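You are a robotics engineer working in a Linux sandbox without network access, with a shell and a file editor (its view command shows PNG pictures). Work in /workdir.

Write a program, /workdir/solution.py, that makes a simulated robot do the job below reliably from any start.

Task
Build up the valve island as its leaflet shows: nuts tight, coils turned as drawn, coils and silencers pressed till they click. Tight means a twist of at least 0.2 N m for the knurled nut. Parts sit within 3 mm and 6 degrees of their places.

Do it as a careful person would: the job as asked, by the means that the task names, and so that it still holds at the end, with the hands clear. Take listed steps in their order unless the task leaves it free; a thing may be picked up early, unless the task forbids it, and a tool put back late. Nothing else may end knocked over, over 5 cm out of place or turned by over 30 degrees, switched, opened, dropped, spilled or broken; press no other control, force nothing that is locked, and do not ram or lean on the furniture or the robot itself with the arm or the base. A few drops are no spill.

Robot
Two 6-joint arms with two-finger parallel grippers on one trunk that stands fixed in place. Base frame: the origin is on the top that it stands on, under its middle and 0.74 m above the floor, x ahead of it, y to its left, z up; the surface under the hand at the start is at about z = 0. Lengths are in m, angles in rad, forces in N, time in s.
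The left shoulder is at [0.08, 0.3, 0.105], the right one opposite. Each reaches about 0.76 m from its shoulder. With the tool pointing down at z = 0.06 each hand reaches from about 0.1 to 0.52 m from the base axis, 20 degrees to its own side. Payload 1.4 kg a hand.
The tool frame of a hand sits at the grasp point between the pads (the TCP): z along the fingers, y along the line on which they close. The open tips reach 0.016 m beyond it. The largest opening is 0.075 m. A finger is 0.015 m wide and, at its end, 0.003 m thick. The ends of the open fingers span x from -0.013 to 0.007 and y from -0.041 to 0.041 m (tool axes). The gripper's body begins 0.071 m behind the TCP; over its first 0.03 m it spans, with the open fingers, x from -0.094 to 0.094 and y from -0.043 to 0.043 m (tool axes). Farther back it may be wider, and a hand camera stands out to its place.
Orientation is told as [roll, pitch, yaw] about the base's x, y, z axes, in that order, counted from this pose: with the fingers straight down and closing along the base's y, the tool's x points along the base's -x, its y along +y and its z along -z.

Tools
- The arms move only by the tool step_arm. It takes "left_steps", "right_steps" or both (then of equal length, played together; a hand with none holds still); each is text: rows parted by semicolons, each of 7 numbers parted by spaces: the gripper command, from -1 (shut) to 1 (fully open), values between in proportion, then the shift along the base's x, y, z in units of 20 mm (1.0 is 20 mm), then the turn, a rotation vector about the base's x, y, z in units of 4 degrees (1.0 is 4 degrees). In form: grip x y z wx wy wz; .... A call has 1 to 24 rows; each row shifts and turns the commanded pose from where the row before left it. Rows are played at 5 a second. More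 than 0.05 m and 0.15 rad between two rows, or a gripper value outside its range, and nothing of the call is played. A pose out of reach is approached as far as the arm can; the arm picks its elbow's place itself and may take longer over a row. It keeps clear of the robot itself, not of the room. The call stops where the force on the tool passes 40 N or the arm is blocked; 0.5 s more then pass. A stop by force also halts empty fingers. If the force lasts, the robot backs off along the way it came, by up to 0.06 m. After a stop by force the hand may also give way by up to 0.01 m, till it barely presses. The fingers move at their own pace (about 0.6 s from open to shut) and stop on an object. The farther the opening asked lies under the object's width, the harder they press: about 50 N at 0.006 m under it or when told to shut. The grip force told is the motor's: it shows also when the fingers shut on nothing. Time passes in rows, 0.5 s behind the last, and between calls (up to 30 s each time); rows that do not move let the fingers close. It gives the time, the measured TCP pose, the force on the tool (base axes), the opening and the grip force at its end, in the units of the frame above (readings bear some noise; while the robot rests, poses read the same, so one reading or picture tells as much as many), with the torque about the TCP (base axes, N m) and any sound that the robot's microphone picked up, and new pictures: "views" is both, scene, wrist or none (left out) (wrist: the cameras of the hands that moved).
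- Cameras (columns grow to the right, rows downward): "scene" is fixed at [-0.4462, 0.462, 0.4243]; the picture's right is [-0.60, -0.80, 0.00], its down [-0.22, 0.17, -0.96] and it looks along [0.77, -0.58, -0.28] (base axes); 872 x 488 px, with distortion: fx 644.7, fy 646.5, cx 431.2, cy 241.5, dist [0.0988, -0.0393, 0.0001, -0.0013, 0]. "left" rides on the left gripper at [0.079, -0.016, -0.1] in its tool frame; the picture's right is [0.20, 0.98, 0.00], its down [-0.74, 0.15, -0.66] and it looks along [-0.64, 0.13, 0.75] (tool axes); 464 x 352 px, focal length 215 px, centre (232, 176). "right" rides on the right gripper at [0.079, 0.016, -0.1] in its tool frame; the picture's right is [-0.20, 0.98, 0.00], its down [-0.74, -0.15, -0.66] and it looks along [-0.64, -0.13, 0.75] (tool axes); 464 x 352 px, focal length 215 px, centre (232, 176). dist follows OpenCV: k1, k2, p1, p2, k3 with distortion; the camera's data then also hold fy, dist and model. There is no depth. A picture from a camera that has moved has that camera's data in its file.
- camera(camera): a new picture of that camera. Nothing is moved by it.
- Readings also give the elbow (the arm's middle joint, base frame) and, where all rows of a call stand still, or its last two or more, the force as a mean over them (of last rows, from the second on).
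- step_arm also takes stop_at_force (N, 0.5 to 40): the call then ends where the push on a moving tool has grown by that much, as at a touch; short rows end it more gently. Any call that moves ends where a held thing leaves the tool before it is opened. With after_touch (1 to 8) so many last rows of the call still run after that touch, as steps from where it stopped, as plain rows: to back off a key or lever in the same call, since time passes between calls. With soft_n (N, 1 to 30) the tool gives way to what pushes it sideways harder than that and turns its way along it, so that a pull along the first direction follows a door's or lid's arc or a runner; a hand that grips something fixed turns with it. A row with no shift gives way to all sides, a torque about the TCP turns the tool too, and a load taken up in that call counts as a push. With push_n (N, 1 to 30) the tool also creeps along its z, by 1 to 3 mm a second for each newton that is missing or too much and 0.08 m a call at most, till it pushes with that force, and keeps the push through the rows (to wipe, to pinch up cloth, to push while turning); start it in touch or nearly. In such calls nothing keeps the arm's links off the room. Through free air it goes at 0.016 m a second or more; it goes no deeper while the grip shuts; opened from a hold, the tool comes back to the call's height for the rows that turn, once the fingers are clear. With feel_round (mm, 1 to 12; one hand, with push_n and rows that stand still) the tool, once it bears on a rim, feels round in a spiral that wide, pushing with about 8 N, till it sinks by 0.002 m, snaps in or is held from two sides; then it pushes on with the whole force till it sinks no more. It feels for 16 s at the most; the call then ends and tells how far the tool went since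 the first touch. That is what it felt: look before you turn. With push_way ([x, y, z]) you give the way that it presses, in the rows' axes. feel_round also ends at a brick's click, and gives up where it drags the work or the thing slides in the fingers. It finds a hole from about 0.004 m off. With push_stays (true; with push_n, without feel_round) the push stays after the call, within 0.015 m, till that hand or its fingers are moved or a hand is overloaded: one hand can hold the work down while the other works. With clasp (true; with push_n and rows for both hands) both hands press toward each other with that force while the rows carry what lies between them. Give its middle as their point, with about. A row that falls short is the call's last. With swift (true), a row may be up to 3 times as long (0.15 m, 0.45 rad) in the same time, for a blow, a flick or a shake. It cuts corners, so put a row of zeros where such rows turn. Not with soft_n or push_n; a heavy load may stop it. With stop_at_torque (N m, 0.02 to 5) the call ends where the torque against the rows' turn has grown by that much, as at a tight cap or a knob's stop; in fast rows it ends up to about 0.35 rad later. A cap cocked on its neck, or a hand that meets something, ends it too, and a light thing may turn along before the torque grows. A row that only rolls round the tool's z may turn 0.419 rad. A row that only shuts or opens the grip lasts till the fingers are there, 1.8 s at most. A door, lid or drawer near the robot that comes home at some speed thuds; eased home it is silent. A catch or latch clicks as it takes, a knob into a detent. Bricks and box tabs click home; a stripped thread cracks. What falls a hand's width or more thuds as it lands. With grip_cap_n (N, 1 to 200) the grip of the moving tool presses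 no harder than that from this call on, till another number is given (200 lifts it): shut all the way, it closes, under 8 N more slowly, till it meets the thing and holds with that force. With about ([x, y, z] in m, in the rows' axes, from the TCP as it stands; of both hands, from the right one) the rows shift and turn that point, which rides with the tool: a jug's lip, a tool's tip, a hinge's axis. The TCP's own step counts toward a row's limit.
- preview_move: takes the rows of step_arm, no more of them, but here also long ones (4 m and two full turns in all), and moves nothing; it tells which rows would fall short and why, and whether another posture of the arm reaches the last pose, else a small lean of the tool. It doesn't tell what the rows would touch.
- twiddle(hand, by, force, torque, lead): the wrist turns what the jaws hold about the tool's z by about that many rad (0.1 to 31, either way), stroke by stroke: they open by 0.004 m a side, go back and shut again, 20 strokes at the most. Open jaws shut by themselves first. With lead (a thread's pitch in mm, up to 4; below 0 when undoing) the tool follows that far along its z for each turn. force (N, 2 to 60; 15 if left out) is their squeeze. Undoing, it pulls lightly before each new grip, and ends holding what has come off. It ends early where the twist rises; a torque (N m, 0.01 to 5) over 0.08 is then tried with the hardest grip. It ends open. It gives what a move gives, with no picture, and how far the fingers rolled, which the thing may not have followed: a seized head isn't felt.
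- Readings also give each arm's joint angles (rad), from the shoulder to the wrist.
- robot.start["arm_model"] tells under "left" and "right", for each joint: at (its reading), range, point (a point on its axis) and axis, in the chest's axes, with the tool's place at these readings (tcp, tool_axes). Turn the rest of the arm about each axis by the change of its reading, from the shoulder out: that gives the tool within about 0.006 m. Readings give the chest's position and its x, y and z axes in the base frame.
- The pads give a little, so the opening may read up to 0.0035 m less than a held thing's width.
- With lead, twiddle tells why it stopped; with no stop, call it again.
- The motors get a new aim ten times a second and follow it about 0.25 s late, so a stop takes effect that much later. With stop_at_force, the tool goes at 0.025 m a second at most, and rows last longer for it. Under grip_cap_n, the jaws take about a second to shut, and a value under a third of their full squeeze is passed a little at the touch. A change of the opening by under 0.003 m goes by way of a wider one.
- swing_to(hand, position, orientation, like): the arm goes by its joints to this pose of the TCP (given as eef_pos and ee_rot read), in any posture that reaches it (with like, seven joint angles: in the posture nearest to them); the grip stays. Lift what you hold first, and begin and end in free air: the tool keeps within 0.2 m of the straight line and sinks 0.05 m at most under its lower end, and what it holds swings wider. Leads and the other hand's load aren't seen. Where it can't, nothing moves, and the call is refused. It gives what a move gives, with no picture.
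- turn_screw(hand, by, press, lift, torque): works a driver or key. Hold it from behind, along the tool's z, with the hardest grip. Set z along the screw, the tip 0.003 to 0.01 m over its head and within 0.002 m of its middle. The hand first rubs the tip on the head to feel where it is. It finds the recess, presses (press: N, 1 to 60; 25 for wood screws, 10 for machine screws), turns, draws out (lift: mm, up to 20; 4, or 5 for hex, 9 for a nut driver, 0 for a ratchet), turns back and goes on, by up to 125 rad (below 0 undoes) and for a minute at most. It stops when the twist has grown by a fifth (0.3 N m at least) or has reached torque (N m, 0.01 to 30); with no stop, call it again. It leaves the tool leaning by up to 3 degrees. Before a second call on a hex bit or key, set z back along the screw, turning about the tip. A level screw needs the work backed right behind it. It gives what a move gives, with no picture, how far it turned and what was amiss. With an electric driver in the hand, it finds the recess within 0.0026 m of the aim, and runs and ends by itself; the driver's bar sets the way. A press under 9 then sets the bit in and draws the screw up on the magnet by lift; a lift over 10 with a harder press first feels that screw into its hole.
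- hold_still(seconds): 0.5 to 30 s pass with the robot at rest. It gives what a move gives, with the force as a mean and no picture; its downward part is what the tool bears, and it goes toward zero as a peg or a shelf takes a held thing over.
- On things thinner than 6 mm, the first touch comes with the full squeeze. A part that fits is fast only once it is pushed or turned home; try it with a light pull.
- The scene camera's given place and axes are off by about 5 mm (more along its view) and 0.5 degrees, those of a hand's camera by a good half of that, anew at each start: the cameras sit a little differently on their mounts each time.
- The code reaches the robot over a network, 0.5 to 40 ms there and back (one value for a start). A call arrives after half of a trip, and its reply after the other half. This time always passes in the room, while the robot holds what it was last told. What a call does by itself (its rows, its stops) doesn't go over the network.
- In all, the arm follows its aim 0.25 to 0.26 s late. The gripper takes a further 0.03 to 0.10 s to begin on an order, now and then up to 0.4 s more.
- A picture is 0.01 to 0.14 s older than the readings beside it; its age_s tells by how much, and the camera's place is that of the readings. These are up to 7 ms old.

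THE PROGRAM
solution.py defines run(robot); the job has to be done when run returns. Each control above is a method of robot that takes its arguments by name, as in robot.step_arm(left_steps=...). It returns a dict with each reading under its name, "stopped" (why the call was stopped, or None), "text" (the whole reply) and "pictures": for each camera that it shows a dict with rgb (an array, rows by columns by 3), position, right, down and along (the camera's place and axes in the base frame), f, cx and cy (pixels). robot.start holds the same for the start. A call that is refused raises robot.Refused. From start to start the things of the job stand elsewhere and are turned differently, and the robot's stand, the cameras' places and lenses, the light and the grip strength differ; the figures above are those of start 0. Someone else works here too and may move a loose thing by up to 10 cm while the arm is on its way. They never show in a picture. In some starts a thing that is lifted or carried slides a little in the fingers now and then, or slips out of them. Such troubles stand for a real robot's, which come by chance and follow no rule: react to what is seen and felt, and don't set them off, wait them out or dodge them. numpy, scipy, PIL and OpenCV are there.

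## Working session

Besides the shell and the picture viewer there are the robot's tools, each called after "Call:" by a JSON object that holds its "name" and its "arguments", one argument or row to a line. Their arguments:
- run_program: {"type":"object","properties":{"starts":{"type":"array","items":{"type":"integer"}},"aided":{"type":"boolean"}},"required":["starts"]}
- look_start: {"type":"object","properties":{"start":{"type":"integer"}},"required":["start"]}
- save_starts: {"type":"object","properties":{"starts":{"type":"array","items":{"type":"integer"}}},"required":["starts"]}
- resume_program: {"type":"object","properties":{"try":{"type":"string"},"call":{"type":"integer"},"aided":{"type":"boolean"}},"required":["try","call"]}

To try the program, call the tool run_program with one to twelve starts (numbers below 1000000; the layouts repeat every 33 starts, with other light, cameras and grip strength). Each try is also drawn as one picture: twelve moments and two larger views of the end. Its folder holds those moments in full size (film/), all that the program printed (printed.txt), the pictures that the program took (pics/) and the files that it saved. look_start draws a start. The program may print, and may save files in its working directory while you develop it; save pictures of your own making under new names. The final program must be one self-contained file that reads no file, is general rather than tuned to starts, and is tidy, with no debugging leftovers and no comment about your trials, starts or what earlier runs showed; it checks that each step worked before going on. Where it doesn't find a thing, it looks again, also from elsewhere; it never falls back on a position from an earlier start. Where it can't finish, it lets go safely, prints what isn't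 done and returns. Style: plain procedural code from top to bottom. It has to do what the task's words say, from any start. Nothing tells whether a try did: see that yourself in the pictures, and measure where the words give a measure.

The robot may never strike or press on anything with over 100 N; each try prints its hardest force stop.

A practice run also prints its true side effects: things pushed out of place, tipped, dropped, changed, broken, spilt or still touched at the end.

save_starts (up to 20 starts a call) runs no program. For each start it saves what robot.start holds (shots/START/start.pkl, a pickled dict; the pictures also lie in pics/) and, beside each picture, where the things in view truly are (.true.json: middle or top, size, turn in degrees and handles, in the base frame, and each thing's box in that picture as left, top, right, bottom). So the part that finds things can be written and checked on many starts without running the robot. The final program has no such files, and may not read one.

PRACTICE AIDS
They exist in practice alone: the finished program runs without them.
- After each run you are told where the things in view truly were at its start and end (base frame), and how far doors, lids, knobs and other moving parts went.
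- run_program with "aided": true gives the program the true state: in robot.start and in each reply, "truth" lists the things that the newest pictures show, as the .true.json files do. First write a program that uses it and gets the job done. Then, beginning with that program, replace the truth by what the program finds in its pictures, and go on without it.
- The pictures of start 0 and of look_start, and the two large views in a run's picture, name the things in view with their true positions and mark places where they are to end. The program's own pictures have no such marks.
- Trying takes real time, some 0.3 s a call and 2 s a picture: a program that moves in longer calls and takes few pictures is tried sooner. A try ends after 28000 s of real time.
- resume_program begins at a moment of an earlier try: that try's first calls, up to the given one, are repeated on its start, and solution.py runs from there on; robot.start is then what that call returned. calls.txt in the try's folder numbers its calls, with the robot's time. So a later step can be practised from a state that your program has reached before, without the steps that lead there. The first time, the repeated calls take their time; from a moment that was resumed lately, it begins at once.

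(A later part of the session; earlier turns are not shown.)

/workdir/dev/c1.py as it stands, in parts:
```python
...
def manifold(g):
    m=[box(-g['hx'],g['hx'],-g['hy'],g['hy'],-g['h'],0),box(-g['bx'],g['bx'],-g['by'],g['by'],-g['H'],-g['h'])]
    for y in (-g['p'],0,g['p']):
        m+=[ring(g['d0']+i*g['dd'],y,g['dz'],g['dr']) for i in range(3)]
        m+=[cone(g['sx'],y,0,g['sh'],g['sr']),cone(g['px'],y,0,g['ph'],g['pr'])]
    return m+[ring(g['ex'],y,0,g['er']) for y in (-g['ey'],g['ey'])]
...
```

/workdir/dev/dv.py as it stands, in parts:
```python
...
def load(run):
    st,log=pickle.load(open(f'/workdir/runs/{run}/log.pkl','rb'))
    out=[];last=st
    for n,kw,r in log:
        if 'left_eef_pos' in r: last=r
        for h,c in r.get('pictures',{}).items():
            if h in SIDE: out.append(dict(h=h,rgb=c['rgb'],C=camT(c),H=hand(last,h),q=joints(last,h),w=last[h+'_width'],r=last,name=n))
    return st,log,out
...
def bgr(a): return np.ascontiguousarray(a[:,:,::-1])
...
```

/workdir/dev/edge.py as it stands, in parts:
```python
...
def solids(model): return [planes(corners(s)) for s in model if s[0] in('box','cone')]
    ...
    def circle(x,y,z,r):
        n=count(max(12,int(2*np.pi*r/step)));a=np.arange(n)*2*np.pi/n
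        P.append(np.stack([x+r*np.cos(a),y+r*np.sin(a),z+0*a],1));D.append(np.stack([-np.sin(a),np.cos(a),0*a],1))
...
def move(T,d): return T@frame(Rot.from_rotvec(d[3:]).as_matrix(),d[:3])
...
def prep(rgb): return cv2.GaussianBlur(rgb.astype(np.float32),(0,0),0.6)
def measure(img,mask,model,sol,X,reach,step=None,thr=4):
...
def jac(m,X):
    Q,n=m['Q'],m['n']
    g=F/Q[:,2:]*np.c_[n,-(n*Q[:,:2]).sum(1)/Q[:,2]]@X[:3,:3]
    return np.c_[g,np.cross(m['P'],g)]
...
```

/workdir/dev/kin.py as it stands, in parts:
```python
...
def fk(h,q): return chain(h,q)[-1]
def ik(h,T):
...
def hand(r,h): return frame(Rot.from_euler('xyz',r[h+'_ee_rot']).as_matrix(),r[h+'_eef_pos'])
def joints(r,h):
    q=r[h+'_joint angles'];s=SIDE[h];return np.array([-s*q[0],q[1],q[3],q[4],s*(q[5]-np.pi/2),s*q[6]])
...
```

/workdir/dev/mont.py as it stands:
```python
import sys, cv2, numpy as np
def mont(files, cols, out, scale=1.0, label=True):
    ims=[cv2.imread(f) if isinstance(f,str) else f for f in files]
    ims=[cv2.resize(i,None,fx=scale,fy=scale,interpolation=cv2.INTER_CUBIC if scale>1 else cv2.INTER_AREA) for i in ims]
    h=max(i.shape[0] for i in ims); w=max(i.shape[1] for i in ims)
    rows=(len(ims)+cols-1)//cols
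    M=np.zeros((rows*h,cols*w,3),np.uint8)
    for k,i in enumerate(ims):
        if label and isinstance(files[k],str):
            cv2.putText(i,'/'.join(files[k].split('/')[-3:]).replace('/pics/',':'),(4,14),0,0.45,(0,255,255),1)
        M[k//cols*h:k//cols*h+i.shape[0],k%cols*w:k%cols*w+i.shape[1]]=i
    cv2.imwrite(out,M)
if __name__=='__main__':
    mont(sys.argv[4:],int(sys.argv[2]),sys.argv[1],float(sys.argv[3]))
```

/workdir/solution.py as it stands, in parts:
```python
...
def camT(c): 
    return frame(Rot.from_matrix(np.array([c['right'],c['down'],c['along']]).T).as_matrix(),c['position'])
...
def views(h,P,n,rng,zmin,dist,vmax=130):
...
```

View /workdir/pics/m1.png

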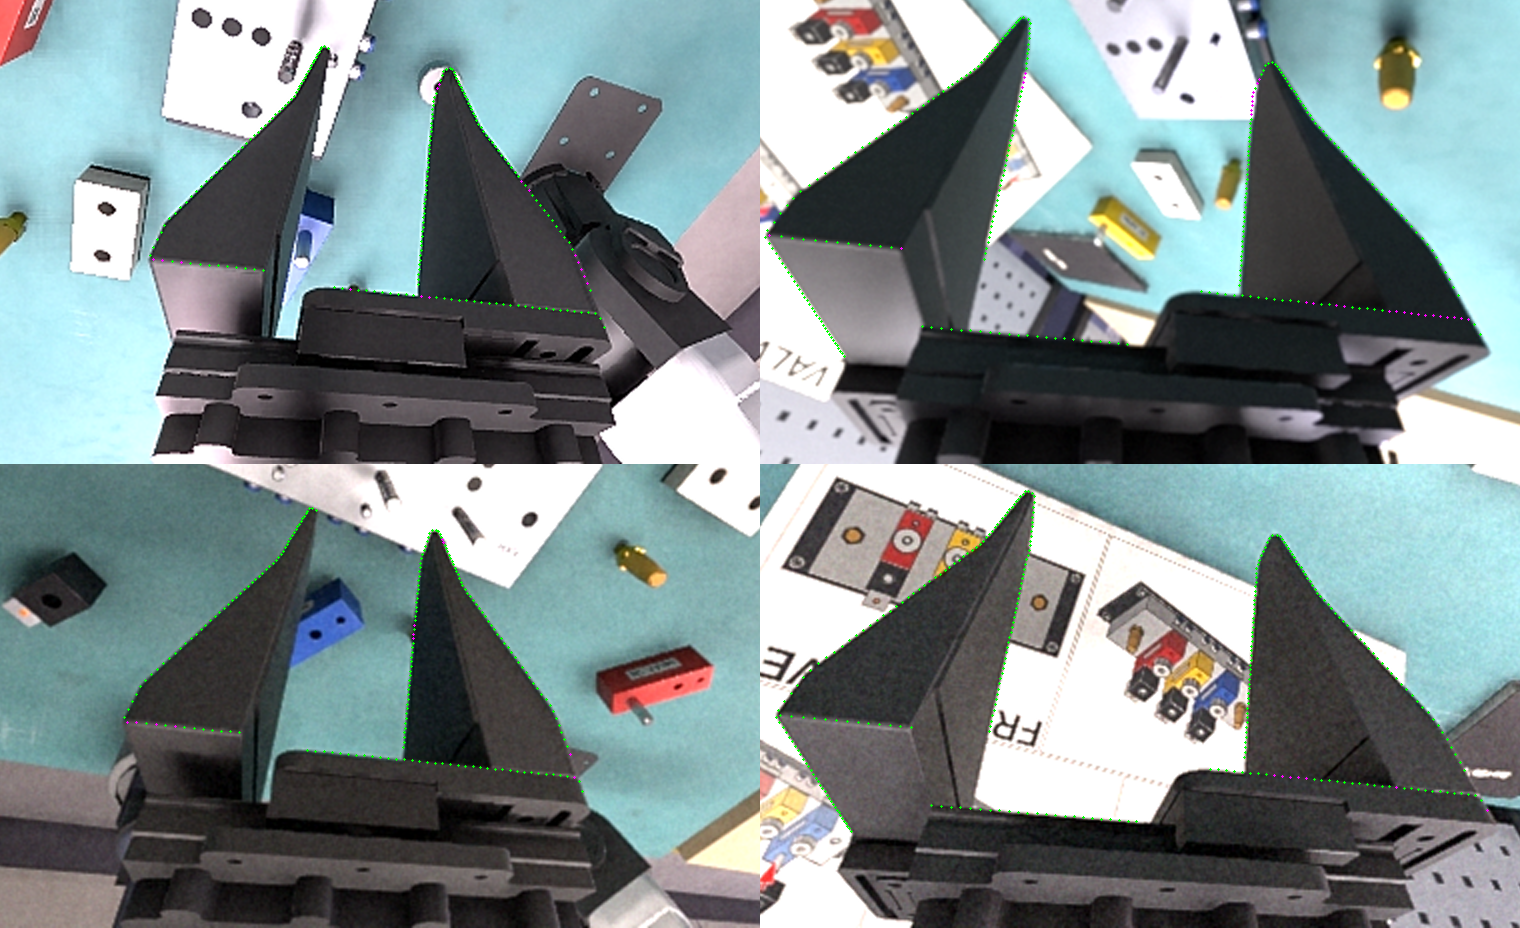

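```bash
cd /workdir
mkdir -p src && cat > src/10_geometry.py <<'E'
"""Builds up the valve island: valves, knurled nuts, coils, silencers.

Frames: a hand's frame has x away from its camera, y along the closing line and z up the fingers. A part's
frame lies in its underside, with x toward the valve's pin or the coil's plug. The manifold's frame lies in
the middle of its top, with x toward its back. Shapes are written in mm, everything else is in m and rad.
"""
import itertools

import cv2
import numpy as np
from scipy.optimize import least_squares
from scipy.spatial import ConvexHull
from scipy.spatial.transform import Rotation

SIDE = {"left": 1.0, "right": -1.0}
OTHER = {"left": "right", "right": "left"}
OPEN = 0.075
JOINT_LOW = np.array([-2.55, -1.535, 0.45, -1.535, -1.535, -2.059])
JOINT_HIGH = np.array([2.55, 2.059, 3.054, 1.535, 1.535, 2.059])


# ---------------------------------------------------------------- frames and kinematics

def rx(a):
    c, s = np.cos(a), np.sin(a)
    return np.array([[1, 0, 0], [0, c, -s], [0, s, c]])


def ry(a):
    c, s = np.cos(a), np.sin(a)
    return np.array([[c, 0, s], [0, 1, 0], [-s, 0, c]])


def rz(a):
    c, s = np.cos(a), np.sin(a)
    return np.array([[c, -s, 0], [s, c, 0], [0, 0, 1]])


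def frame(R=np.eye(3), p=(0, 0, 0)):
    T = np.eye(4)
    T[:3, :3], T[:3, 3] = R, p
    return T


def shift(x=0.0, y=0.0, z=0.0):
    return frame(p=(x, y, z))


def inv(T):
    return frame(T[:3, :3].T, -T[:3, :3].T @ T[:3, 3])


def apply(T, P):
    return np.asarray(P) @ T[:3, :3].T + T[:3, 3]


def moved(T, d):
    """T after a shift d[:3] and a turn d[3:] in its own axes."""
    return T @ frame(cv2.Rodrigues(np.array(d[3:], float))[0], d[:3])


def delta(A, B):
    """The step d for which moved(A, d) is B."""
    T = inv(A) @ B
    return np.r_[T[:3, 3], Rotation.from_matrix(T[:3, :3]).as_rotvec()]


def yaw_of(T):
    return np.arctan2(T[1, 0] - T[0, 1], T[0, 0] + T[1, 1])


def tilt_of(T):
    return np.arccos(np.clip(T[2, 2], -1, 1))


def norm(v):
    return np.linalg.norm(v, axis=-1)


def links(hand, q):
    """The frames of the six links and of the hand."""
    out, T = [], np.eye(4)
    for p, R in (((0.06, 0.3 * SIDE[hand], 0.105), rz(q[0])), ((0.02, 0, 0), ry(q[1])),
                 ((0, 0, 0.264), ry(q[2] - np.pi / 2)), ((0.245, 0, 0.06), ry(q[3] - np.pi / 2)),
                 ((0, 0, -0.074), rx(q[4])), ((0, 0, 0), rz(q[5])), ((-0.044, 0, -0.1663), np.eye(3))):
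        T = T @ frame(R, p)
        out.append(T)
    return out


def forward(hand, q):
    return links(hand, q)[-1]


def inverse(hand, T):
    """The joint angles for a pose of the hand, or None beyond the arm's length."""
    wrist = apply(T, (0.044, 0, 0.1663)) - (0.06, 0.3 * SIDE[hand], 0.105)
    turn = np.arctan2(wrist[1], wrist[0])
    R = rz(-turn) @ T[:3, :3]
    pitch = np.arctan2(R[0, 2], R[2, 2])
    r = norm(wrist[:2]) - 0.02 + 0.074 * np.sin(pitch)
    z = wrist[2] + 0.074 * np.cos(pitch)
    upper, fore = 0.264, np.hypot(0.245, 0.06)
    cosine = (r * r + z * z - upper ** 2 - fore ** 2) / (2 * upper * fore)
    if abs(cosine) > 1:
        return None
    bend = np.arccos(cosine)
    shoulder = np.arctan2(r, z) - np.arctan2(fore * np.sin(bend), upper + fore * cosine)
    elbow = bend + np.arctan2(0.06, 0.245)
    return np.array([turn, shoulder, elbow, np.pi + pitch - shoulder - elbow,
                     -np.arcsin(np.clip(R[1, 2], -1, 1)), np.arctan2(R[1, 0], R[1, 1])])


def joint_room(q):
    return -1.0 if q is None else min((q - JOINT_LOW).min(), (JOINT_HIGH - q).min())


E
cat > dev/c9.py <<'E'
from dv import *
import edge
from edge import *
from c1 import manifold
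from scipy.optimize import least_squares
G,A=pickle.load(open('c1.pkl','rb'))
_,mts=pickle.load(open('c8.pkl','rb'))
G.update(hx=45.8,hy=111.9,d0=4.05,dd=15,sx=-13.9,px=-33.9,ex=0,ey=93.8,h=28.8,H=32,bx=50.2,by=133.2)
full=manifold(G)
def fit2(img,mask,model,X,bias):
    sol=solids(model);b=0
    for reach in (3,2,2):
        m=measure(img,mask,model,sol,X,reach);J=jac(m,X)
        p=m['uv']+m['n']*m['off'][:,None]
        lum=cv2.remap(img.mean(2),np.stack([p-m['n'],p+m['n']],1).astype(np.float32),None,cv2.INTER_LINEAR)
        c=(lum[:,1]-lum[:,0])/(lum.sum(1)+10)*2
        J=np.c_[J,c];d=np.r_[np.zeros(6),b]
        for k in range(6):
            w=m['w']/(1+((m['off']-J@d)/(reach*(0.6 if k<2 else 0.3)))**2)**2
            H=J.T@(J*w[:,None]);d=np.linalg.solve(H+np.diag([1]*6+[1 if bias else 1e9]),J.T@(w*m['off']))
        X=move(X,d[:6]);b=d[6]
    return X,b
for name,model,gam,bias in (('full',full,1,0),('full',full,1,1),('full',full,2,0),('full',full,2,1)):
  R=[];Z=[];P=[];BB=[]
  for run in ('004_start1','004_start14','004_start0','004_start9'):
    st,log,V=load(run)
    for h in SIDE:
        W=[v for v in A if v['run']==run and v['h']==h and v['sc']>0.7]
        if len(W)<20: continue
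        mt0=[m for n,hh,m in mts if n==run and hh==h][0];mt0=frame(p=(0,-.0005,0))@mt0
        if h=='right': mt0=np.diag([1,-1,1,1.])@mt0@np.diag([-1,1,1,1.])
        allq=[joints(st,h)]+[v['q'] for v in V if v['h']==h]
        for v in W:
            k=[i for i,q in enumerate(allq) if np.allclose(q,v['q'])][0]
            v['dq']=np.sign(allq[k]-allq[k-1]);q=v['qq']=ik(h,v['H'])
            v['f']=np.zeros((6,3));v['f'][1,0]=np.sin(q[1]);v['f'][2,1]=np.sin(q[1]+q[2]-.24)-1;v['f'][3,2]=np.sin(q[1]+q[2]+q[3])
            v['X2'],v['b']=fit2(prep((v['rgb']/128)**gam*128/gam),v['mask'],model,v['X'],bias)
        M0=W[0]['C']@W[0]['X']
        def res(x):
            M=frame(rz(x[3]),x[:3]);mt=move(mt0,x[4:10])
            return np.array([delta(M,fk(h,v['qq']+x[10:16]+v['dq']*x[16:22]+v['f']@x[22:])@mt@v['X2']) for v in W])
        x0=np.r_[M0[:3,3],np.arctan2(M0[1,0],M0[0,0]),np.zeros(21)]
        s=least_squares(lambda x:np.r_[(res(x)/([.0007]*3+[.005]*3)).ravel(),x[4:10]/([.0005]*3+[.003]*3),x[10:]/.04],x0,loss='soft_l1')
        r=res(s.x);R.append(r);Z.append(s.x[2]);P.append(s.x);BB.append(np.mean([v['b'] for v in W]))
  r=np.vstack(R)
  print(name,gam,bias,'rms mm',(r[:,:3].std(0)*1e3).round(2),'deg',np.degrees(r[:,3:].std(0)).round(2),'z',np.round(Z,4),'b',np.round(BB,2))
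P=np.array(P);print(np.c_[P[:,0]*1e3,P[:,1]*1e3,np.degrees(P[:,3]),P[:,4:7]*1e3,np.degrees(P[:,10:])].round(2))
E
cd dev; time python3 c9.py
```

```text
full 1 0 rms mm [0.7  0.59 0.95] deg [0.26 0.37 0.14] z [0.0351 0.0346 0.0326 0.0299 0.035  0.0284 0.0306] b [ 0. -0. -0.  0.  0. -0. -0.]
full 1 1 rms mm [0.7  0.59 0.92] deg [0.26 0.38 0.14] z [0.0353 0.0353 0.0328 0.0296 0.0354 0.0288 0.031 ] b [ 0.09 -0.34 -0.2   0.07  0.05 -0.08 -0.06]
full 2 0 rms mm [0.71 0.6  0.87] deg [0.27 0.39 0.14] z [0.0352 0.035  0.0332 0.0298 0.0351 0.0286 0.0311] b [0. 0. 0. 0. 0. 0. 0.]
full 2 1 rms mm [0.7  0.6  0.88] deg [0.26 0.35 0.14] z [0.0353 0.0354 0.0336 0.0296 0.0356 0.029  0.0316] b [0.1  0.05 0.04 0.11 0.08 0.09 0.09]
[[ 298.43  168.98   -1.17   -0.22    0.33    0.17    0.      0.23   -1.05   -1.5    -4.03    2.39    0.02   -0.04   -0.04   -0.05   -0.12   -0.03    0.05    1.44
     0.1 ]
 [ 290.99   34.55   -0.02   -0.19    0.79   -0.06   -0.      0.31   -0.38    0.58    1.88   -1.75    0.02    0.     -0.     -0.05   -0.11    0.03   -0.2    -1.79
     0.5 ]
 [ 287.29   34.      0.73    0.7     0.23   -0.16   -0.      0.64   -0.43    0.73    0.18   -1.38    0.06   -0.01    0.02   -0.03   -0.13   -0.14    0.31    1.46
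     0.71]
 [ 305.38 -118.19    0.14   -0.2     0.24    0.19    0.      0.58    0.01   -2.67    1.91    0.13    0.06   -0.05   -0.01   -0.04   -0.14    0.1     0.2    -0.18
     0.3 ]
 [ 288.33 -118.56    0.32    0.53    0.37   -0.19   -0.      0.18   -0.65    1.      0.07   -0.67    0.06   -0.07   -0.01    0.02   -0.09    0.05    0.1     0.4
     0.59]
 [ 307.27  -27.18   -0.71   -0.04    0.14    0.2     0.      0.47   -0.01   -4.71   -0.85    4.53    0.03   -0.04   -0.      0.01   -0.14   -0.     -0.08   -0.06
     0.46]
 [ 293.88  -16.63    0.49    0.66    0.58   -0.24   -0.      0.45    0.17   -1.4     0.84    0.64    0.1    -0.01   -0.03   -0.01   -0.07   -0.01    0.01    0.56
     0.53]]
real	1m0.090s
user	0m59.313s
sys	0m0.423s
```

```bash
cd /workdir/dev && python3 - <<'E'
s=open('c9.py').read()
s=s.replace("(('full',full,1,0),('full',full,1,1),('full',full,2,0),('full',full,2,1))","(('full',full,2,0),)")
s=s.replace("x[10:]/.04]","x[10:]/.04,(x[:4]-[.29,{'004_start1':.18,'004_start14':.03,'004_start0':-.12,'004_start9':-.02}[run],.032,0])/.0003]")
s=s.replace("        r=res(s.x);","        Mt=frame(rz(s.x[3]),s.x[:3]);E=np.array([(Mt@inv(v['X2'])@inv(mt0))[:3,3]-v['H'][:3,3] for v in W])*1e3;q0=joints(st,h);print(run,h,'tcp err',E.mean(0).round(1),E.std(0).round(1),'at home',((fk(h,q0+s.x[10:16])-fk(h,q0))[:3,3]*1e3).round(1))\n        r=res(s.x);")
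s=s.replace("print(np.c_[P[:,0]*1e3,P[:,1]*1e3,np.degrees(P[:,3]),","print(np.c_[")
open('c9b.py','w').write(s)
E
python3 c9b.py
```

```text
004_start1 left tcp err [ 4.3 -9.4  1.3] [4.6 2.1 4.2] at home [ 8.8 -5.9 -0.3]
004_start14 left tcp err [ 1.9  1.4 -3.3] [1.7 1.5 1.5] at home [ 0.7  4.2 -3.1]
004_start14 right tcp err [ 0.3 -3.7 -4.1] [1.4 1.4 1.5] at home [-2.6 -2.1 -2.6]
004_start0 left tcp err [ 3.5 -8.6  0.3] [2.4 1.2 1.9] at home [10.2  0.6 -2.8]
004_start0 right tcp err [-0.5 -1.8 -1.2] [1.3 0.9 0.9] at home [-1.2 -1.7 -1.1]
004_start9 left tcp err [  9.5 -11.1   3.4] [4.6 3.1 2.5] at home [15.9 -2.5 -1.5]
004_start9 right tcp err [ 0.   2.7 -2. ] [1.9 1.  1.5] at home [ 2.8  0.8 -3.2]
full 2 0 rms mm [0.82 0.58 0.89] deg [0.28 0.4  0.14] z [0.0321 0.032  0.032  0.032  0.0321 0.032  0.032 ] b [0. 0. 0. 0. 0. 0. 0.]
[[-0.19  0.66 -0.04  1.26 -0.24  0.19 -2.23 -4.02  2.31  0.05 -0.03 -0.03 -0.04 -0.12 -0.03  0.56  0.03  0.5 ]
 [-0.1   0.19  0.17 -0.39  0.64 -0.09 -0.02  1.86 -1.38  0.01  0.01 -0.   -0.03 -0.11 -0.   -0.4  -2.94  0.59]
 [ 0.61  0.36 -0.32 -0.64  0.23  0.42  0.27  0.19 -1.44  0.07 -0.01  0.01 -0.03 -0.14 -0.17  0.47 -0.03  0.7 ]
 [-0.01  0.67 -0.02 -0.77  0.26 -0.07 -2.33  2.    0.62  0.05 -0.05 -0.01 -0.03 -0.17  0.1   0.31 -0.07  0.36]
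 [ 0.61  0.17 -0.16 -0.41  0.22  0.02  0.3   0.09 -0.63  0.07 -0.07 -0.01  0.03 -0.09  0.05  0.06 -0.94  0.65]
 [ 0.03  0.74 -0.32  0.58 -0.67  0.7  -4.41 -0.83  4.63  0.08 -0.03  0.   -0.   -0.14 -0.02  0.55 -0.25  0.44]
 [ 0.48  1.21 -0.73 -0.21 -0.25  0.96 -1.54  0.79  0.35  0.13 -0.02 -0.03  0.   -0.08  0.03  0.39 -0.23  0.57]]
```

```bash
cd /workdir && ls . src dev runs && wc -l src/*
```

```text
.:
dev
pics
runs
shots
solution.py
src
start0

dev:
c1.pkl
c1.py
c2.py
c3.py
c4.py
c5.py
c6.py
c7.py
c8.pkl
c8.py
c9.py
c9b.py
dv.py
edge.py
exp2.py
head0.py
kin.py
mont.py
t_kin.py

runs:
002_start6
003_start1
004_start0
004_start1
004_start14
004_start9

src:
10_geometry.py
117 src/10_geometry.py
```

```bash
cd /workdir && cat > src/20_shapes.py <<'E'
# ---------------------------------------------------------------- shapes

def box(x0, x1, y0, y1, z0, z1):
    return "box", np.array([x0, y0, z0]) / 1000, np.array([x1, y1, z1]) / 1000


def cone(x, y, z0, z1, r0, r1=None):
    return ("cone",) + tuple(v / 1000 for v in (x, y, z0, z1, r0, r1 or r0))


def ring(x, y, z, r):
    return "ring", x / 1000, y / 1000, z / 1000, r / 1000


def line(a, b):
    return "line", np.array(a) / 1000, np.array(b) / 1000


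def corners(piece):
    if piece[0] == "box":
        return np.array(list(itertools.product(*zip(piece[1], piece[2]))))
    x, y, z0, z1, r0, r1 = piece[1:]
    a = np.linspace(0, 2 * np.pi, 16, endpoint=False)
    return np.vstack([np.c_[x + r * np.cos(a), y + r * np.sin(a), z + 0 * a] for z, r in ((z0, r0), (z1, r1))])


def shape(*pieces):
    """A model made of pieces, with the corners and face planes of the solid ones."""
    solid = [corners(piece) for piece in pieces if piece[0] in ("box", "cone")]
    planes = [np.unique(ConvexHull(P).equations.round(7), axis=0) for P in solid]
    return {"pieces": pieces, "solids": solid, "planes": planes}


STATIONS = {"blue": 50, "yellow": 0, "red": -50}
PORTS = np.array([(x, y, 0) for y in STATIONS.values() for x in (4, 19, 34)]) / 1000
MANIFOLD_TOP = 0.032
SHAPES = {
    "manifold": shape(
        box(-45.8, 45.8, -111.9, 111.9, -28.8, 0), box(-50.2, 50.2, -133.2, 133.2, -32, -28.8),
        *[ring(x, y, 0.1, 4.8) for x, y, _ in PORTS * 1000], ring(0, -93.9, 0, 5.4), ring(0, 93.9, 0, 5.4),
        *[cone(-14, y, 0, 40, 3.8) for y in STATIONS.values()],
        *[cone(-34, y, 0, 8.4, 2.9) for y in STATIONS.values()]),
    "valve": shape(box(-44, 44, -14, 14, 0, 27.7), cone(28, 0, 27.7, 51, 4.9), ring(-14, 0, 27.7, 4.15),
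                   ring(-34, 0, 27.7, 3.0), ring(-14, 0, 0, 4.15), ring(-34, 0, 0, 3.0)),
    "nut": shape(cone(0, 0, 0, 16, 12.7), ring(0, 0, 16, 4), ring(0, 0, 0, 4)),
    "coil": shape(box(-14.9, 14.9, -13.9, 13.9, 0, 25.8), box(14.9, 30.8, -9.8, 9.8, 0.5, 19.7),
                  ring(0, 0, 25.8, 5.05), ring(0, 0, 0, 5.05), ring(23.8, 0, 20.2, 2.2)),
    "silencer": shape(cone(0, 0, 0, 12.5, 4.9), cone(0, 0, 12.5, 16.5, 8.8), cone(0, 0, 16.5, 44, 8.7, 6.4)),
}

# Corners of the two fingers of the left hand as (x, distance from the pad, z); the right hand is its mirror.
FINGERS = {
    -1: {"tip": (-5.3, -0.2, -14.6), "nail": (-5.7, 2.5, -15.1), "knee": (-6.0, 7.5, 12.9),
         "knuckle": (-6.1, 24.9, 54.7), "root": (-6.1, 25.0, 62.6), "heel": (10.7, -0.1, -10.8),
         "back": (47.8, 1.8, 34.2), "inner": (-5.5, 4.3, 62.1), "far": (43.9, 24.6, 62.9)},
    1: {"tip": (-4.9, 0.4, -15.1), "nail": (-6.5, 2.4, -14.0), "knee": (-6.6, 7.2, 13.1),
        "knuckle": (-6.5, 22.6, 49.3), "root": (-5.0, 24.4, 59.8), "heel": (6.9, 0.0, -13.4),
        "back": (48.1, 2.1, 33.9), "inner": (-5.5, 4.3, 62.1), "far": (43.9, 24.6, 62.9)},
}


def finger(hand, side, width):
    """The corners of one finger in the hand's frame, in mm."""
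    return {name: np.array([x, SIDE[hand] * side * (width * 500 + y), z])
            for name, (x, y, z) in FINGERS[side].items()}


def gripper_shape(hand, width):
    """The edges of the open gripper that its own camera sees."""
    lines = []
    for side in FINGERS:
        at = finger(hand, side, width)
        names = ["back", "heel", "tip", "nail", "knee", "knuckle", "root"] + ["far"] * (side < 0)
        lines += [line(at[a], at[b]) for a, b in zip(names, names[1:])]
    s, half = SIDE[hand], width * 500
    lines.append(line((-5.4, s * (half - 30.5), 64.0), (-5.4, s * (half - 20), 64.0)))
    lines.append(line((2.1, s * (8 - half), 70.7), (2.1, s * (half - 42), 70.7)))
    return shape(*lines)


E
cat > src/30_fit.py <<'E'
# ---------------------------------------------------------------- fitting a shape to a hand camera's picture

FOCAL, CENTRE, SIZE = 214.8, np.array([231.5, 175.5]), (352, 464)


def pixels(Q):
    """Where points given in the camera's frame lie in its picture."""
    return Q[..., :2] / np.maximum(Q[..., 2:], 0.004) * FOCAL + CENTRE


def in_picture(uv, border=0):
    return np.all((uv >= border) & (uv <= np.array(SIZE[::-1]) - 1 - border), axis=-1)


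def sample(image, uv, method=cv2.INTER_NEAREST):
    flat = np.asarray(uv, np.float32).reshape(-1, uv.shape[-2], 2)
    out = cv2.remap(image, flat, None, method, borderMode=cv2.BORDER_REPLICATE)
    return out.reshape(uv.shape[:-1] + image.shape[2:])


def paint(mask, solids, X):
    """Marks in the mask what the solids cover when they stand at X in the camera's frame."""
    for P in solids:
        Q = apply(X, P)
        if Q[:, 2].max() > 0.02:
            hull = cv2.convexHull((pixels(Q).clip(-4000, 4000) * 8).astype(np.int32))
            cv2.fillConvexPoly(mask, hull, 1, shift=3)
    return mask


def grown(mask, by):
    return cv2.dilate(mask.astype(np.uint8), cv2.getStructuringElement(cv2.MORPH_ELLIPSE, (2 * by + 1,) * 2))


def hidden(P, eye, planes):
    """Which points have one of the convex solids between themselves and the eye."""
    out = np.zeros(len(P), bool)
    for E in planes:
        slope = (P - eye) @ E[:, :3].T + 1e-12
        t = -(E[:, :3] @ eye + E[:, 3] + 1e-4) / slope
        out |= np.where(slope < 0, t, 0).max(1).clip(0) < np.where(slope > 0, t, 1).min(1).clip(None, 1)
    return out


def outline(model, eye, step):
    """Points on the model's edges that the eye can see, and the edges' directions there."""
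    lines, circles = [], []
    for piece in model["pieces"]:
        if piece[0] == "box":
            c = corners(piece)
            lines += [(c[i], c[i | bit]) for i in range(8) for bit in (1, 2, 4) if not i & bit]
        elif piece[0] == "line":
            lines.append(piece[1:])
        elif piece[0] == "ring":
            circles.append(piece[1:])
        else:
            x, y, z0, z1, r0, r1 = piece[1:]
            circles += [(x, y, z0, r0), (x, y, z1, r1)]
            radius = r0 + (r1 - r0) * (eye[2] - z0) / (z1 - z0)
            half = np.arccos(np.clip(radius / np.hypot(eye[0] - x, eye[1] - y), -1, 1))
            for a in np.arctan2(eye[1] - y, eye[0] - x) + np.array([-half, half]):
                lines.append([np.array([x + r * np.cos(a), y + r * np.sin(a), z]) for z, r in ((z0, r0), (z1, r1))])
    P, D = [], []
    for a, b in lines:
        n = max(2, int(norm(b - a) / step))
        P.append(a + np.outer((np.arange(n) + 0.5) / n, b - a))
        D.append(np.tile((b - a) / norm(b - a), (n, 1)))
    for x, y, z, r in circles:
        a = np.linspace(0, 2 * np.pi, max(16, int(9 * r / step)), endpoint=False)
        P.append(np.c_[x + r * np.cos(a), y + r * np.sin(a), z + 0 * a])
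        D.append(np.c_[-np.sin(a), np.cos(a), 0 * a])
    P, D = np.vstack(P), np.vstack(D)
    seen = ~hidden(P, eye, model["planes"])
    return P[seen], D[seen]


def match_edges(image, mask, model, X, reach):
    """Seeks, across each visible edge point of the model, the edge in the picture."""
    eye = inv(X)[:3, 3]
    P, D = outline(model, eye, 3 * min(norm(eye), 0.3) / FOCAL)
    Q = apply(X, P)
    uv = pixels(Q)
    ok = (Q[:, 2] > 0.02) & in_picture(uv, 3)
    if ok.sum() >= 12:
        ok &= sample(mask, uv) == 0
    if ok.sum() < 12:
        return None
    P, D, Q, uv = P[ok], D[ok], Q[ok], uv[ok]
    along = pixels(apply(X, P + D * 1e-4)) - uv
    along /= norm(along)[:, None] + 1e-12
    across = np.c_[-along[:, 1], along[:, 0]]
    s = np.arange(-reach - 1, reach + 1.01, 0.5)
    strip = sum(sample(image, (uv + k * along)[:, None] + across[:, None] * s[:, None], cv2.INTER_CUBIC)
                for k in (-1, 0, 1)) / 3
    slope = norm(strip[:, 2:] - strip[:, :-2])
    before, here, after, s = slope[:, :-2], slope[:, 1:-1], slope[:, 2:], s[2:-2]
    merit = (here >= before) * (here > after) * np.minimum(here, 60) ** 0.7 * np.exp(-(s / reach) ** 2)
    best = np.arange(len(P)), merit.argmax(1)
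    bend = np.minimum(before[best] - 2 * here[best] + after[best], -1e-6)
    pull = FOCAL / Q[:, 2:] * np.c_[across, -(across * Q[:, :2]).sum(1) / Q[:, 2]] @ X[:3, :3]
    return {"offset": s[best[1]] + 0.25 * np.clip((before[best] - after[best]) / bend, -1, 1),
            "weight": (merit[best] > 0) * np.clip((here[best] - 3.5) / 10, 0, 1),
            "jacobian": np.c_[pull, np.cross(P, pull)], "seen": ok.mean(), "uv": uv}


def spread(*sigma):
    """The covariance of a pose from its spreads in mm (three) and degrees (three)."""
    return np.diag(np.r_[np.array(sigma[:3]) / 1000, np.radians(sigma[3:])] ** 2)


def fit(image, mask, model, X, covariance, reaches=(5, 3, 2, 2), expected=None):
    """Moves the model from its pose X in the camera's frame onto the picture's edges.

    Gives the pose, the share of the edge points that met an edge (score), the share that was in view (seen)
    and what the picture alone tells about the pose (information).
    """
    expected = X if expected is None else expected
    prior = np.linalg.inv(covariance)
    for reach in reaches:
        found = match_edges(image, mask, model, X, reach)
        if found is None:
            return {"pose": X, "score": 0.0, "seen": 0.0, "count": 0}
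        J, offset, step, off = found["jacobian"], found["offset"], np.zeros(6), delta(expected, X)
        for scale in (0.6, 0.6, 0.4, 0.3, 0.3, 0.3):
            w = found["weight"] / (1 + ((offset - J @ step) / (reach * scale)) ** 2) ** 2
            information = J.T @ (J * w[:, None])
            step = np.linalg.solve(information + prior, J.T @ (w * offset) - prior @ off)
        X = moved(X, step)
    met = (found["weight"] > 0.15) & (np.abs(offset - J @ step) < 0.8)
    return {"pose": X, "score": met.mean(), "seen": found["seen"], "count": met.sum(), "information": information,
            "uv": found["uv"], "met": met,  # DEV
            }


def dark_spots(rgb):
    """The middles and long diameters of the dark ellipses in a picture."""
    grey = cv2.GaussianBlur(rgb.max(2), (0, 0), 0.7)
    out = []
    for level in (18, 25, 35, 48, 65, 85, 110, 140):
        for contour in cv2.findContours((grey < level).astype(np.uint8), cv2.RETR_LIST, cv2.CHAIN_APPROX_NONE)[0]:
            if not 8 < len(contour) < 150 or cv2.contourArea(contour, True) > 0:
                continue
            middle, (a, b), angle = cv2.fitEllipse(contour)
            if not (2 < a and b < 3.5 * a) or any(norm(np.subtract(middle, spot[:2])) < 3 for spot in out):
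                continue
            radii = norm((contour[:, 0] - middle) @ rz(np.radians(angle))[:2, :2] / (a, b))
            if radii.std() * np.sqrt(a * b) < 0.4:
                out.append((*middle, b + 1))
    return np.reshape(out, (-1, 3))


E
cat > src/40_calib.py <<'E'
# ---------------------------------------------------------------- what is known, and the arms' calibration

MOUNTS = {
    hand: frame(np.diag([-1.0, 1, -1]) @ Rotation.from_rotvec(turn).as_matrix(), (-0.0786, -0.016 * SIDE[hand], 0.1003))
    for hand, turn in (("left", (-0.599, -0.488, 1.304)), ("right", (-0.514, -0.632, 1.690)))}
OFFSET_SPREAD = np.radians([0.7, 0.6, 0.6, 3.0, 3.0, 3.0])
JOINT_PLAY = np.radians([0.08, 0.08, 0.1, 0.3, 0.2, 0.15])

ARMS = {}
WORLD = {}


def begin(robot):
    WORLD.clear()
    WORLD.update(robot=robot, manifold=None, sightings=[], views=[], parts=[], leaflet=None, clutter=[], heard="")
    for hand in SIDE:
        ARMS[hand] = {"offsets": np.zeros(6), "mount": MOUNTS[hand], "finger_mount": MOUNTS[hand],
                      "grip": OPEN, "held": None}
    note(robot.start)
    for hand in SIDE:
        ARMS[hand]["aim"] = ARMS[hand]["read"]


def note(reply):
    """Takes over the readings of a reply."""
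    for hand, arm in ARMS.items():
        arm["read"] = frame(Rotation.from_euler("xyz", reply[hand + "_ee_rot"]).as_matrix(), reply[hand + "_eef_pos"])
        s, q = SIDE[hand], reply[hand + "_joint angles"]
        told = np.array([-s * q[0], q[1], q[3], q[4], s * (q[5] - np.pi / 2), s * q[6]])
        finer = inverse(hand, arm["read"])
        arm["joints"] = finer if finer is not None and np.abs(finer - told).max() < 0.02 else told
        arm["width"] = reply[hand + "_width"]
        arm["force"] = np.array(reply[hand + "_ft_force"])
        arm["torque"] = np.array(reply[hand + "_torque"])
    return reply


def joints(hand):
    return ARMS[hand]["joints"] + ARMS[hand]["offsets"]


def hand_pose(hand):
    return forward(hand, joints(hand))


def camera_pose(view):
    arm = ARMS[view["hand"]]
    return forward(view["hand"], view["joints"] + arm["offsets"]) @ arm["mount"]


def gripper_mask(hand, width):
    solids = [corners(box(-5, 90, -40, 40, 69, 88))]
    for side in FINGERS:
        at = finger(hand, side, width)
        solids.append(np.array([at[name] for name in ("tip", "nail", "heel", "knee", "back", "inner")]) / 1000)
        solids.append(np.array([at[name] for name in at if name not in ("tip", "nail", "heel")]
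                               + [at["back"] + (30, 0, 34)]) / 1000)
    solids.append(corners(box(-6, 40, SIDE[hand] * (width * 500 - 36), SIDE[hand] * (width * 500 + 25), 63, 70)))
    return grown(paint(np.zeros(SIZE, np.uint8), solids, inv(ARMS[hand]["mount"])), 3)


def look(hand, picture=None):
    """A picture of the hand's camera, with all that is needed to use it later."""
    rgb = (picture or WORLD["robot"].camera(camera=hand)["pictures"][hand])["rgb"]
    rgb = np.ascontiguousarray(rgb, np.uint8)
    arm = ARMS[hand]
    return {"hand": hand, "rgb": rgb, "image": cv2.GaussianBlur(rgb.astype(np.float32), (0, 0), 0.6),
            "joints": arm["joints"], "width": arm["width"], "mask": gripper_mask(hand, arm["width"])}


def calibrate_mount(hand, views):
    """Finds where the camera sits on the hand from how it sees the open fingers."""
    nominal, nothing = inv(MOUNTS[hand]), np.zeros(SIZE, np.uint8)
    lever = twists(np.eye(4), MOUNTS[hand])
    covariance = lever @ spread(3, 3, 4, 0.2, 0.2, 0.2) @ lever.T

    def fit_view(view, X, reaches):
        return fit(view["image"], nothing, gripper_shape(hand, view["width"]), X, covariance, reaches, nominal)

    starts = [shift(x, y, z) @ nominal for x in (-0.004, 0, 0.004) for y in (-0.004, 0, 0.004) for z in (-0.003, 0.003)]
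    rough = max((fit_view(view, X, (8, 6, 4, 3, 2)) for view in views[:2] for X in starts), key=lambda f: f["score"])
    steps = [delta(MOUNTS[hand], inv(fit_view(view, rough["pose"], (3, 2, 2))["pose"])) for view in views]
    ARMS[hand]["mount"] = ARMS[hand]["finger_mount"] = moved(MOUNTS[hand], np.median(steps, axis=0))
    log('mount', hand, rough['score'], np.median(steps, axis=0) * 1e3, np.std(steps, axis=0) * 1e3)  # DEV
    for view in views:
        view["mask"] = gripper_mask(hand, view["width"])


def twists(T, about):
    """How T moves, in its own axes, when it rides on the frame `about` and that shifts or turns."""
    R, p = T[:3, :3].T @ about[:3, :3], apply(inv(T), about[:3, 3])
    return np.block([[R, np.cross(p, R.T).T], [np.zeros((3, 3)), R]])


def joint_twists(T, hand, q):
    return np.stack([twists(T, link)[:, axis] for link, axis in zip(links(hand, q), (5, 4, 4, 4, 3, 5))], axis=1)


def add_sighting(view, found):
    """Keeps a fit of the manifold for the calibration."""
    J = joint_twists(camera_pose(view) @ found["pose"], view["hand"], view["joints"])
    covariance = np.linalg.inv(found["information"] + np.eye(6)) + J * JOINT_PLAY ** 2 @ J.T
    WORLD["sightings"].append({"hand": view["hand"], "joints": view["joints"], "pose": found["pose"],
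                               "weight": np.linalg.inv(covariance + spread(0.2, 0.2, 0.2, 0.05, 0.05, 0.05))})


def calibrate():
    """Solves for the joints' offsets, the cameras' mounts and the manifold's place from all its sightings."""
    mount_spread = np.r_[[0.0005] * 3, np.radians([0.15] * 3)]
    prior = 1 / np.r_[1, 1, 0.0005, 1, OFFSET_SPREAD, mount_spread, OFFSET_SPREAD, mount_spread] ** 2
    for tolerance in (1e9, 1e9, 100, 20, 20, 20):
        M = WORLD["manifold"]
        off = np.concatenate([[0, 0, M[2, 3] - MANIFOLD_TOP, 0]]
                             + [np.r_[arm["offsets"], delta(arm["finger_mount"], arm["mount"])] for arm in ARMS.values()])
        normal, pull = np.diag(prior), -prior * off
        for sighting in WORLD["sightings"]:
            hand, camera = sighting["hand"], camera_pose(sighting)
            seen, first = camera @ sighting["pose"], 4 + 12 * list(ARMS).index(hand)
            J = np.zeros((6, 28))
            J[:, :4] = -np.eye(6)[:, [0, 1, 2, 5]]
            J[:, first:first + 6] = joint_twists(seen, hand, sighting["joints"] + ARMS[hand]["offsets"])
            J[:, first + 6:first + 12] = twists(seen, camera)
            error = delta(seen, M)
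            sighting["misfit"] = error @ sighting["weight"] @ error
            weighted = J.T @ sighting["weight"] / (1 + sighting["misfit"] / tolerance)
            normal, pull = normal + weighted @ J, pull + weighted @ error
        step = np.linalg.solve(normal, pull)
        WORLD["manifold"] = moved(M, np.r_[step[:3], 0, 0, step[3]])
        for arm, part in zip(ARMS.values(), step[4:].reshape(2, 12)):
            arm["offsets"], arm["mount"] = arm["offsets"] + part[:6], moved(arm["mount"], part[6:])


def on_plane(camera, uv, z):
    """The points at height z that a camera sees at these pixels."""
    rays = np.c_[(uv - CENTRE) / FOCAL, np.ones(len(uv))] @ camera[:3, :3].T
    return camera[:3, 3] + rays * ((z - camera[2, 3]) / np.minimum(rays[:, 2:], -1e-3))


def find_manifold(view):
    """Fits the bare manifold in a view, starting from the pattern of its nine ports."""
    camera, spots = camera_pose(view), dark_spots(view["rgb"])
    P = on_plane(camera, spots[:, :2], MANIFOLD_TOP)
    size = spots[:, 2] / FOCAL * apply(inv(camera), P)[:, 2]
    keep = (size > 0.006) & (size < 0.02)
    spots, z = spots[keep], P[keep, 0] + 1j * P[keep, 1]
    ports, guesses = PORTS[:, 0] + 1j * PORTS[:, 1], {}
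    for (i, j), a in itertools.product(itertools.permutations(range(len(z)), 2), range(6)):
        turn = (z[j] - z[i]) / (ports[a + 3] - ports[a])
        if 0.75 < abs(turn) < 1.33:
            gap = np.abs(((ports - ports[a]) * turn + z[i])[:, None] - z)
            hit = gap.min(1) < 0.005
            if hit.sum() >= 5:
                middle = z[i] - turn * ports[a]
                guesses[tuple(np.where(hit, gap.argmin(1), -1))] = (
                    hit.sum() - gap.min(1)[hit].sum() / 0.01,
                    frame(rz(np.angle(turn)), (middle.real, middle.imag, MANIFOLD_TOP)))
    fits = []
    for match in sorted(guesses, key=lambda m: -guesses[m][0])[:6]:
        X, match = inv(camera) @ guesses[match][1], np.array(match)

        def misfit(d):
            seen = pixels(apply(moved(X, d), PORTS[match >= 0]))
            return np.r_[(seen - spots[match[match >= 0], :2]).ravel() / 0.3, d[3:] / 0.06]

        X = moved(X, least_squares(misfit, np.zeros(6), loss="soft_l1").x)
        fits.append(fit(view["image"], view["mask"], SHAPES["manifold"], X, spread(10, 10, 10, 3, 3, 3), (5, 4, 3, 2, 2)))
    fits = [f for f in fits if f["score"] > 0.62 and f["count"] > 150 and tilt_of(camera @ f["pose"]) < 0.25]
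    return max(fits, key=lambda f: f["score"], default=None)


E
cat > dev/devhooks.py <<'E'
import pickle as _pk, time as _time, traceback as _tb
np.set_printoptions(precision=2, suppress=True, linewidth=200)
_LOG = []
_TXT = []
_N = [0]
def log(*a):
    _TXT.append('[%d] ' % _N[0] + ' '.join(('%.4g' % x if isinstance(x, (float, np.floating)) else str(x)) for x in a))
def mm(d):
    return np.r_[np.array(d[:3]) * 1e3, np.degrees(d[3:])].round(1)
def show(name, view, *fits, k=2):
    im = cv2.resize(np.ascontiguousarray(view['rgb'][:, :, ::-1]), None, fx=k, fy=k, interpolation=cv2.INTER_CUBIC)
    for f in fits:
        if f and 'uv' in f:
            for p, g in zip(f['uv'], f['met']):
                cv2.circle(im, tuple(((p + 0.5) * k - 0.5).round().astype(int)), 1, (0, 255, 0) if g else (255, 0, 255), -1)
    cv2.imwrite('v%04d_%s.jpg' % (_N[0], name), im)
class _Spy:
    def __init__(s, r):
        s._r = r; s.start = r.start; s.Refused = r.Refused; s.truth = r.start.get('truth')
    def __getattr__(s, n):
        def f(**kw):
            _N[0] += 1
            r = getattr(s._r, n)(**kw)
            s.truth = r.get('truth', s.truth)
            _LOG.append((_N[0], n, kw, {k: v for k, v in r.items() if k != 'pictures'}))
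            extra = {k: v for k, v in r.items() if not (k.startswith(('left_', 'right_', 'chest', 'left joints', 'right joints')) or k in ('text', 'clock', 'pictures', 'truth', 'taken')) and v is not None}
            if extra: log('   <' + n + '>', extra)
            return r
        return f
def _strip(x):
    if isinstance(x, dict): return {k: _strip(v) for k, v in x.items() if k not in ('robot', 'image', 'tones')}
    if isinstance(x, list): return [_strip(v) for v in x]
    return x
_SNAP = {}
def snap():
    _SNAP[_N[0]] = _pk.dumps((_strip(ARMS), _strip({k: v for k, v in WORLD.items() if k != 'views'})))
_run = run
def run(robot):
    t = _time.time()
    try:
        _run(_Spy(robot))
    except Exception:
        log(_tb.format_exc()); print(_tb.format_exc()[-700:])
    log('real s', _time.time() - t, 'cpu', _time.process_time())
    open('log.txt', 'w').write('\n'.join(_TXT) + '\n')
    _pk.dump((robot.start, _LOG, _strip(ARMS), _strip(WORLD), _SNAP), open('log.pkl', 'wb'))
E
cat > dev/build.py <<'E'
import sys,glob,re
# usage: build.py [final] [extra files...]
final='final' in sys.argv[1:]
s=''.join(open(f).read() for f in sorted(glob.glob('/workdir/src/*.py'))+[a for a in sys.argv[1:] if a!='final'])
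if final:
    s=''.join(l for l in s.splitlines(True) if not l.rstrip().endswith('# DEV'))
    s=re.sub(r',\n +}\n','}\n',s).rstrip()+'\n'
else:
    s+='\n'+open('/workdir/dev/devhooks.py').read()
    open('/workdir/dev/sol.py','w').write(s)
open('/workdir/solution.py','w').write(s)
E
python3 - <<'E'
import sys; sys.path.insert(0,'/workdir/dev')
from dv import *
ims=[]
for s,z in ((1,0.0),(8,0.0)):
    c=pickle.load(open(f'/workdir/shots/{s}/start.pkl','rb'))['pictures']['scene'];C=camT(c)
    im=bgr(c['rgb']);k=2;im=cv2.resize(im,None,fx=k,fy=k)
    def pr(P):
        return ((cv2.projectPoints((np.array(P,float)-C[:3,3])@C[:3,:3],np.zeros(3),np.zeros(3),np.array([[c['f'],0,c['cx']],[0,c.get('fy',c['f']),c['cy']],[0,0,1]]),np.array(c.get('dist',np.zeros(5))))[0][:,0])*k).astype(np.int32)
    a=np.linspace(0,6.283,30)
    for x,y,z,r in ((0.02,0,0,.047),(0.02,0,0.04,.047),(.02,0,.11,.03),(-.02,0,.2,.02),(-.06,0,.3,.02),(.06,.3,0,.04),(.06,.3,.06,.04),(.08,.3,.105,.045),(.06,-.3,0,.04)):
        cv2.polylines(im,[pr(np.c_[x+r*np.cos(a),y+r*np.sin(a),z+0*a])],True,(0,255,255))
    for y in (.3,-.3): cv2.polylines(im,[pr([(.025,y-.1,0),(.095,y-.1,0),(.095,y+.1,0),(.025,y+.1,0)])],True,(0,0,255))
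    ims.append(im[400:900,500:1350] if s==1 else im[100:600,700:1200])
mont(ims,2,'/workdir/pics/m1.png')
E
```

```text
(no output)
```

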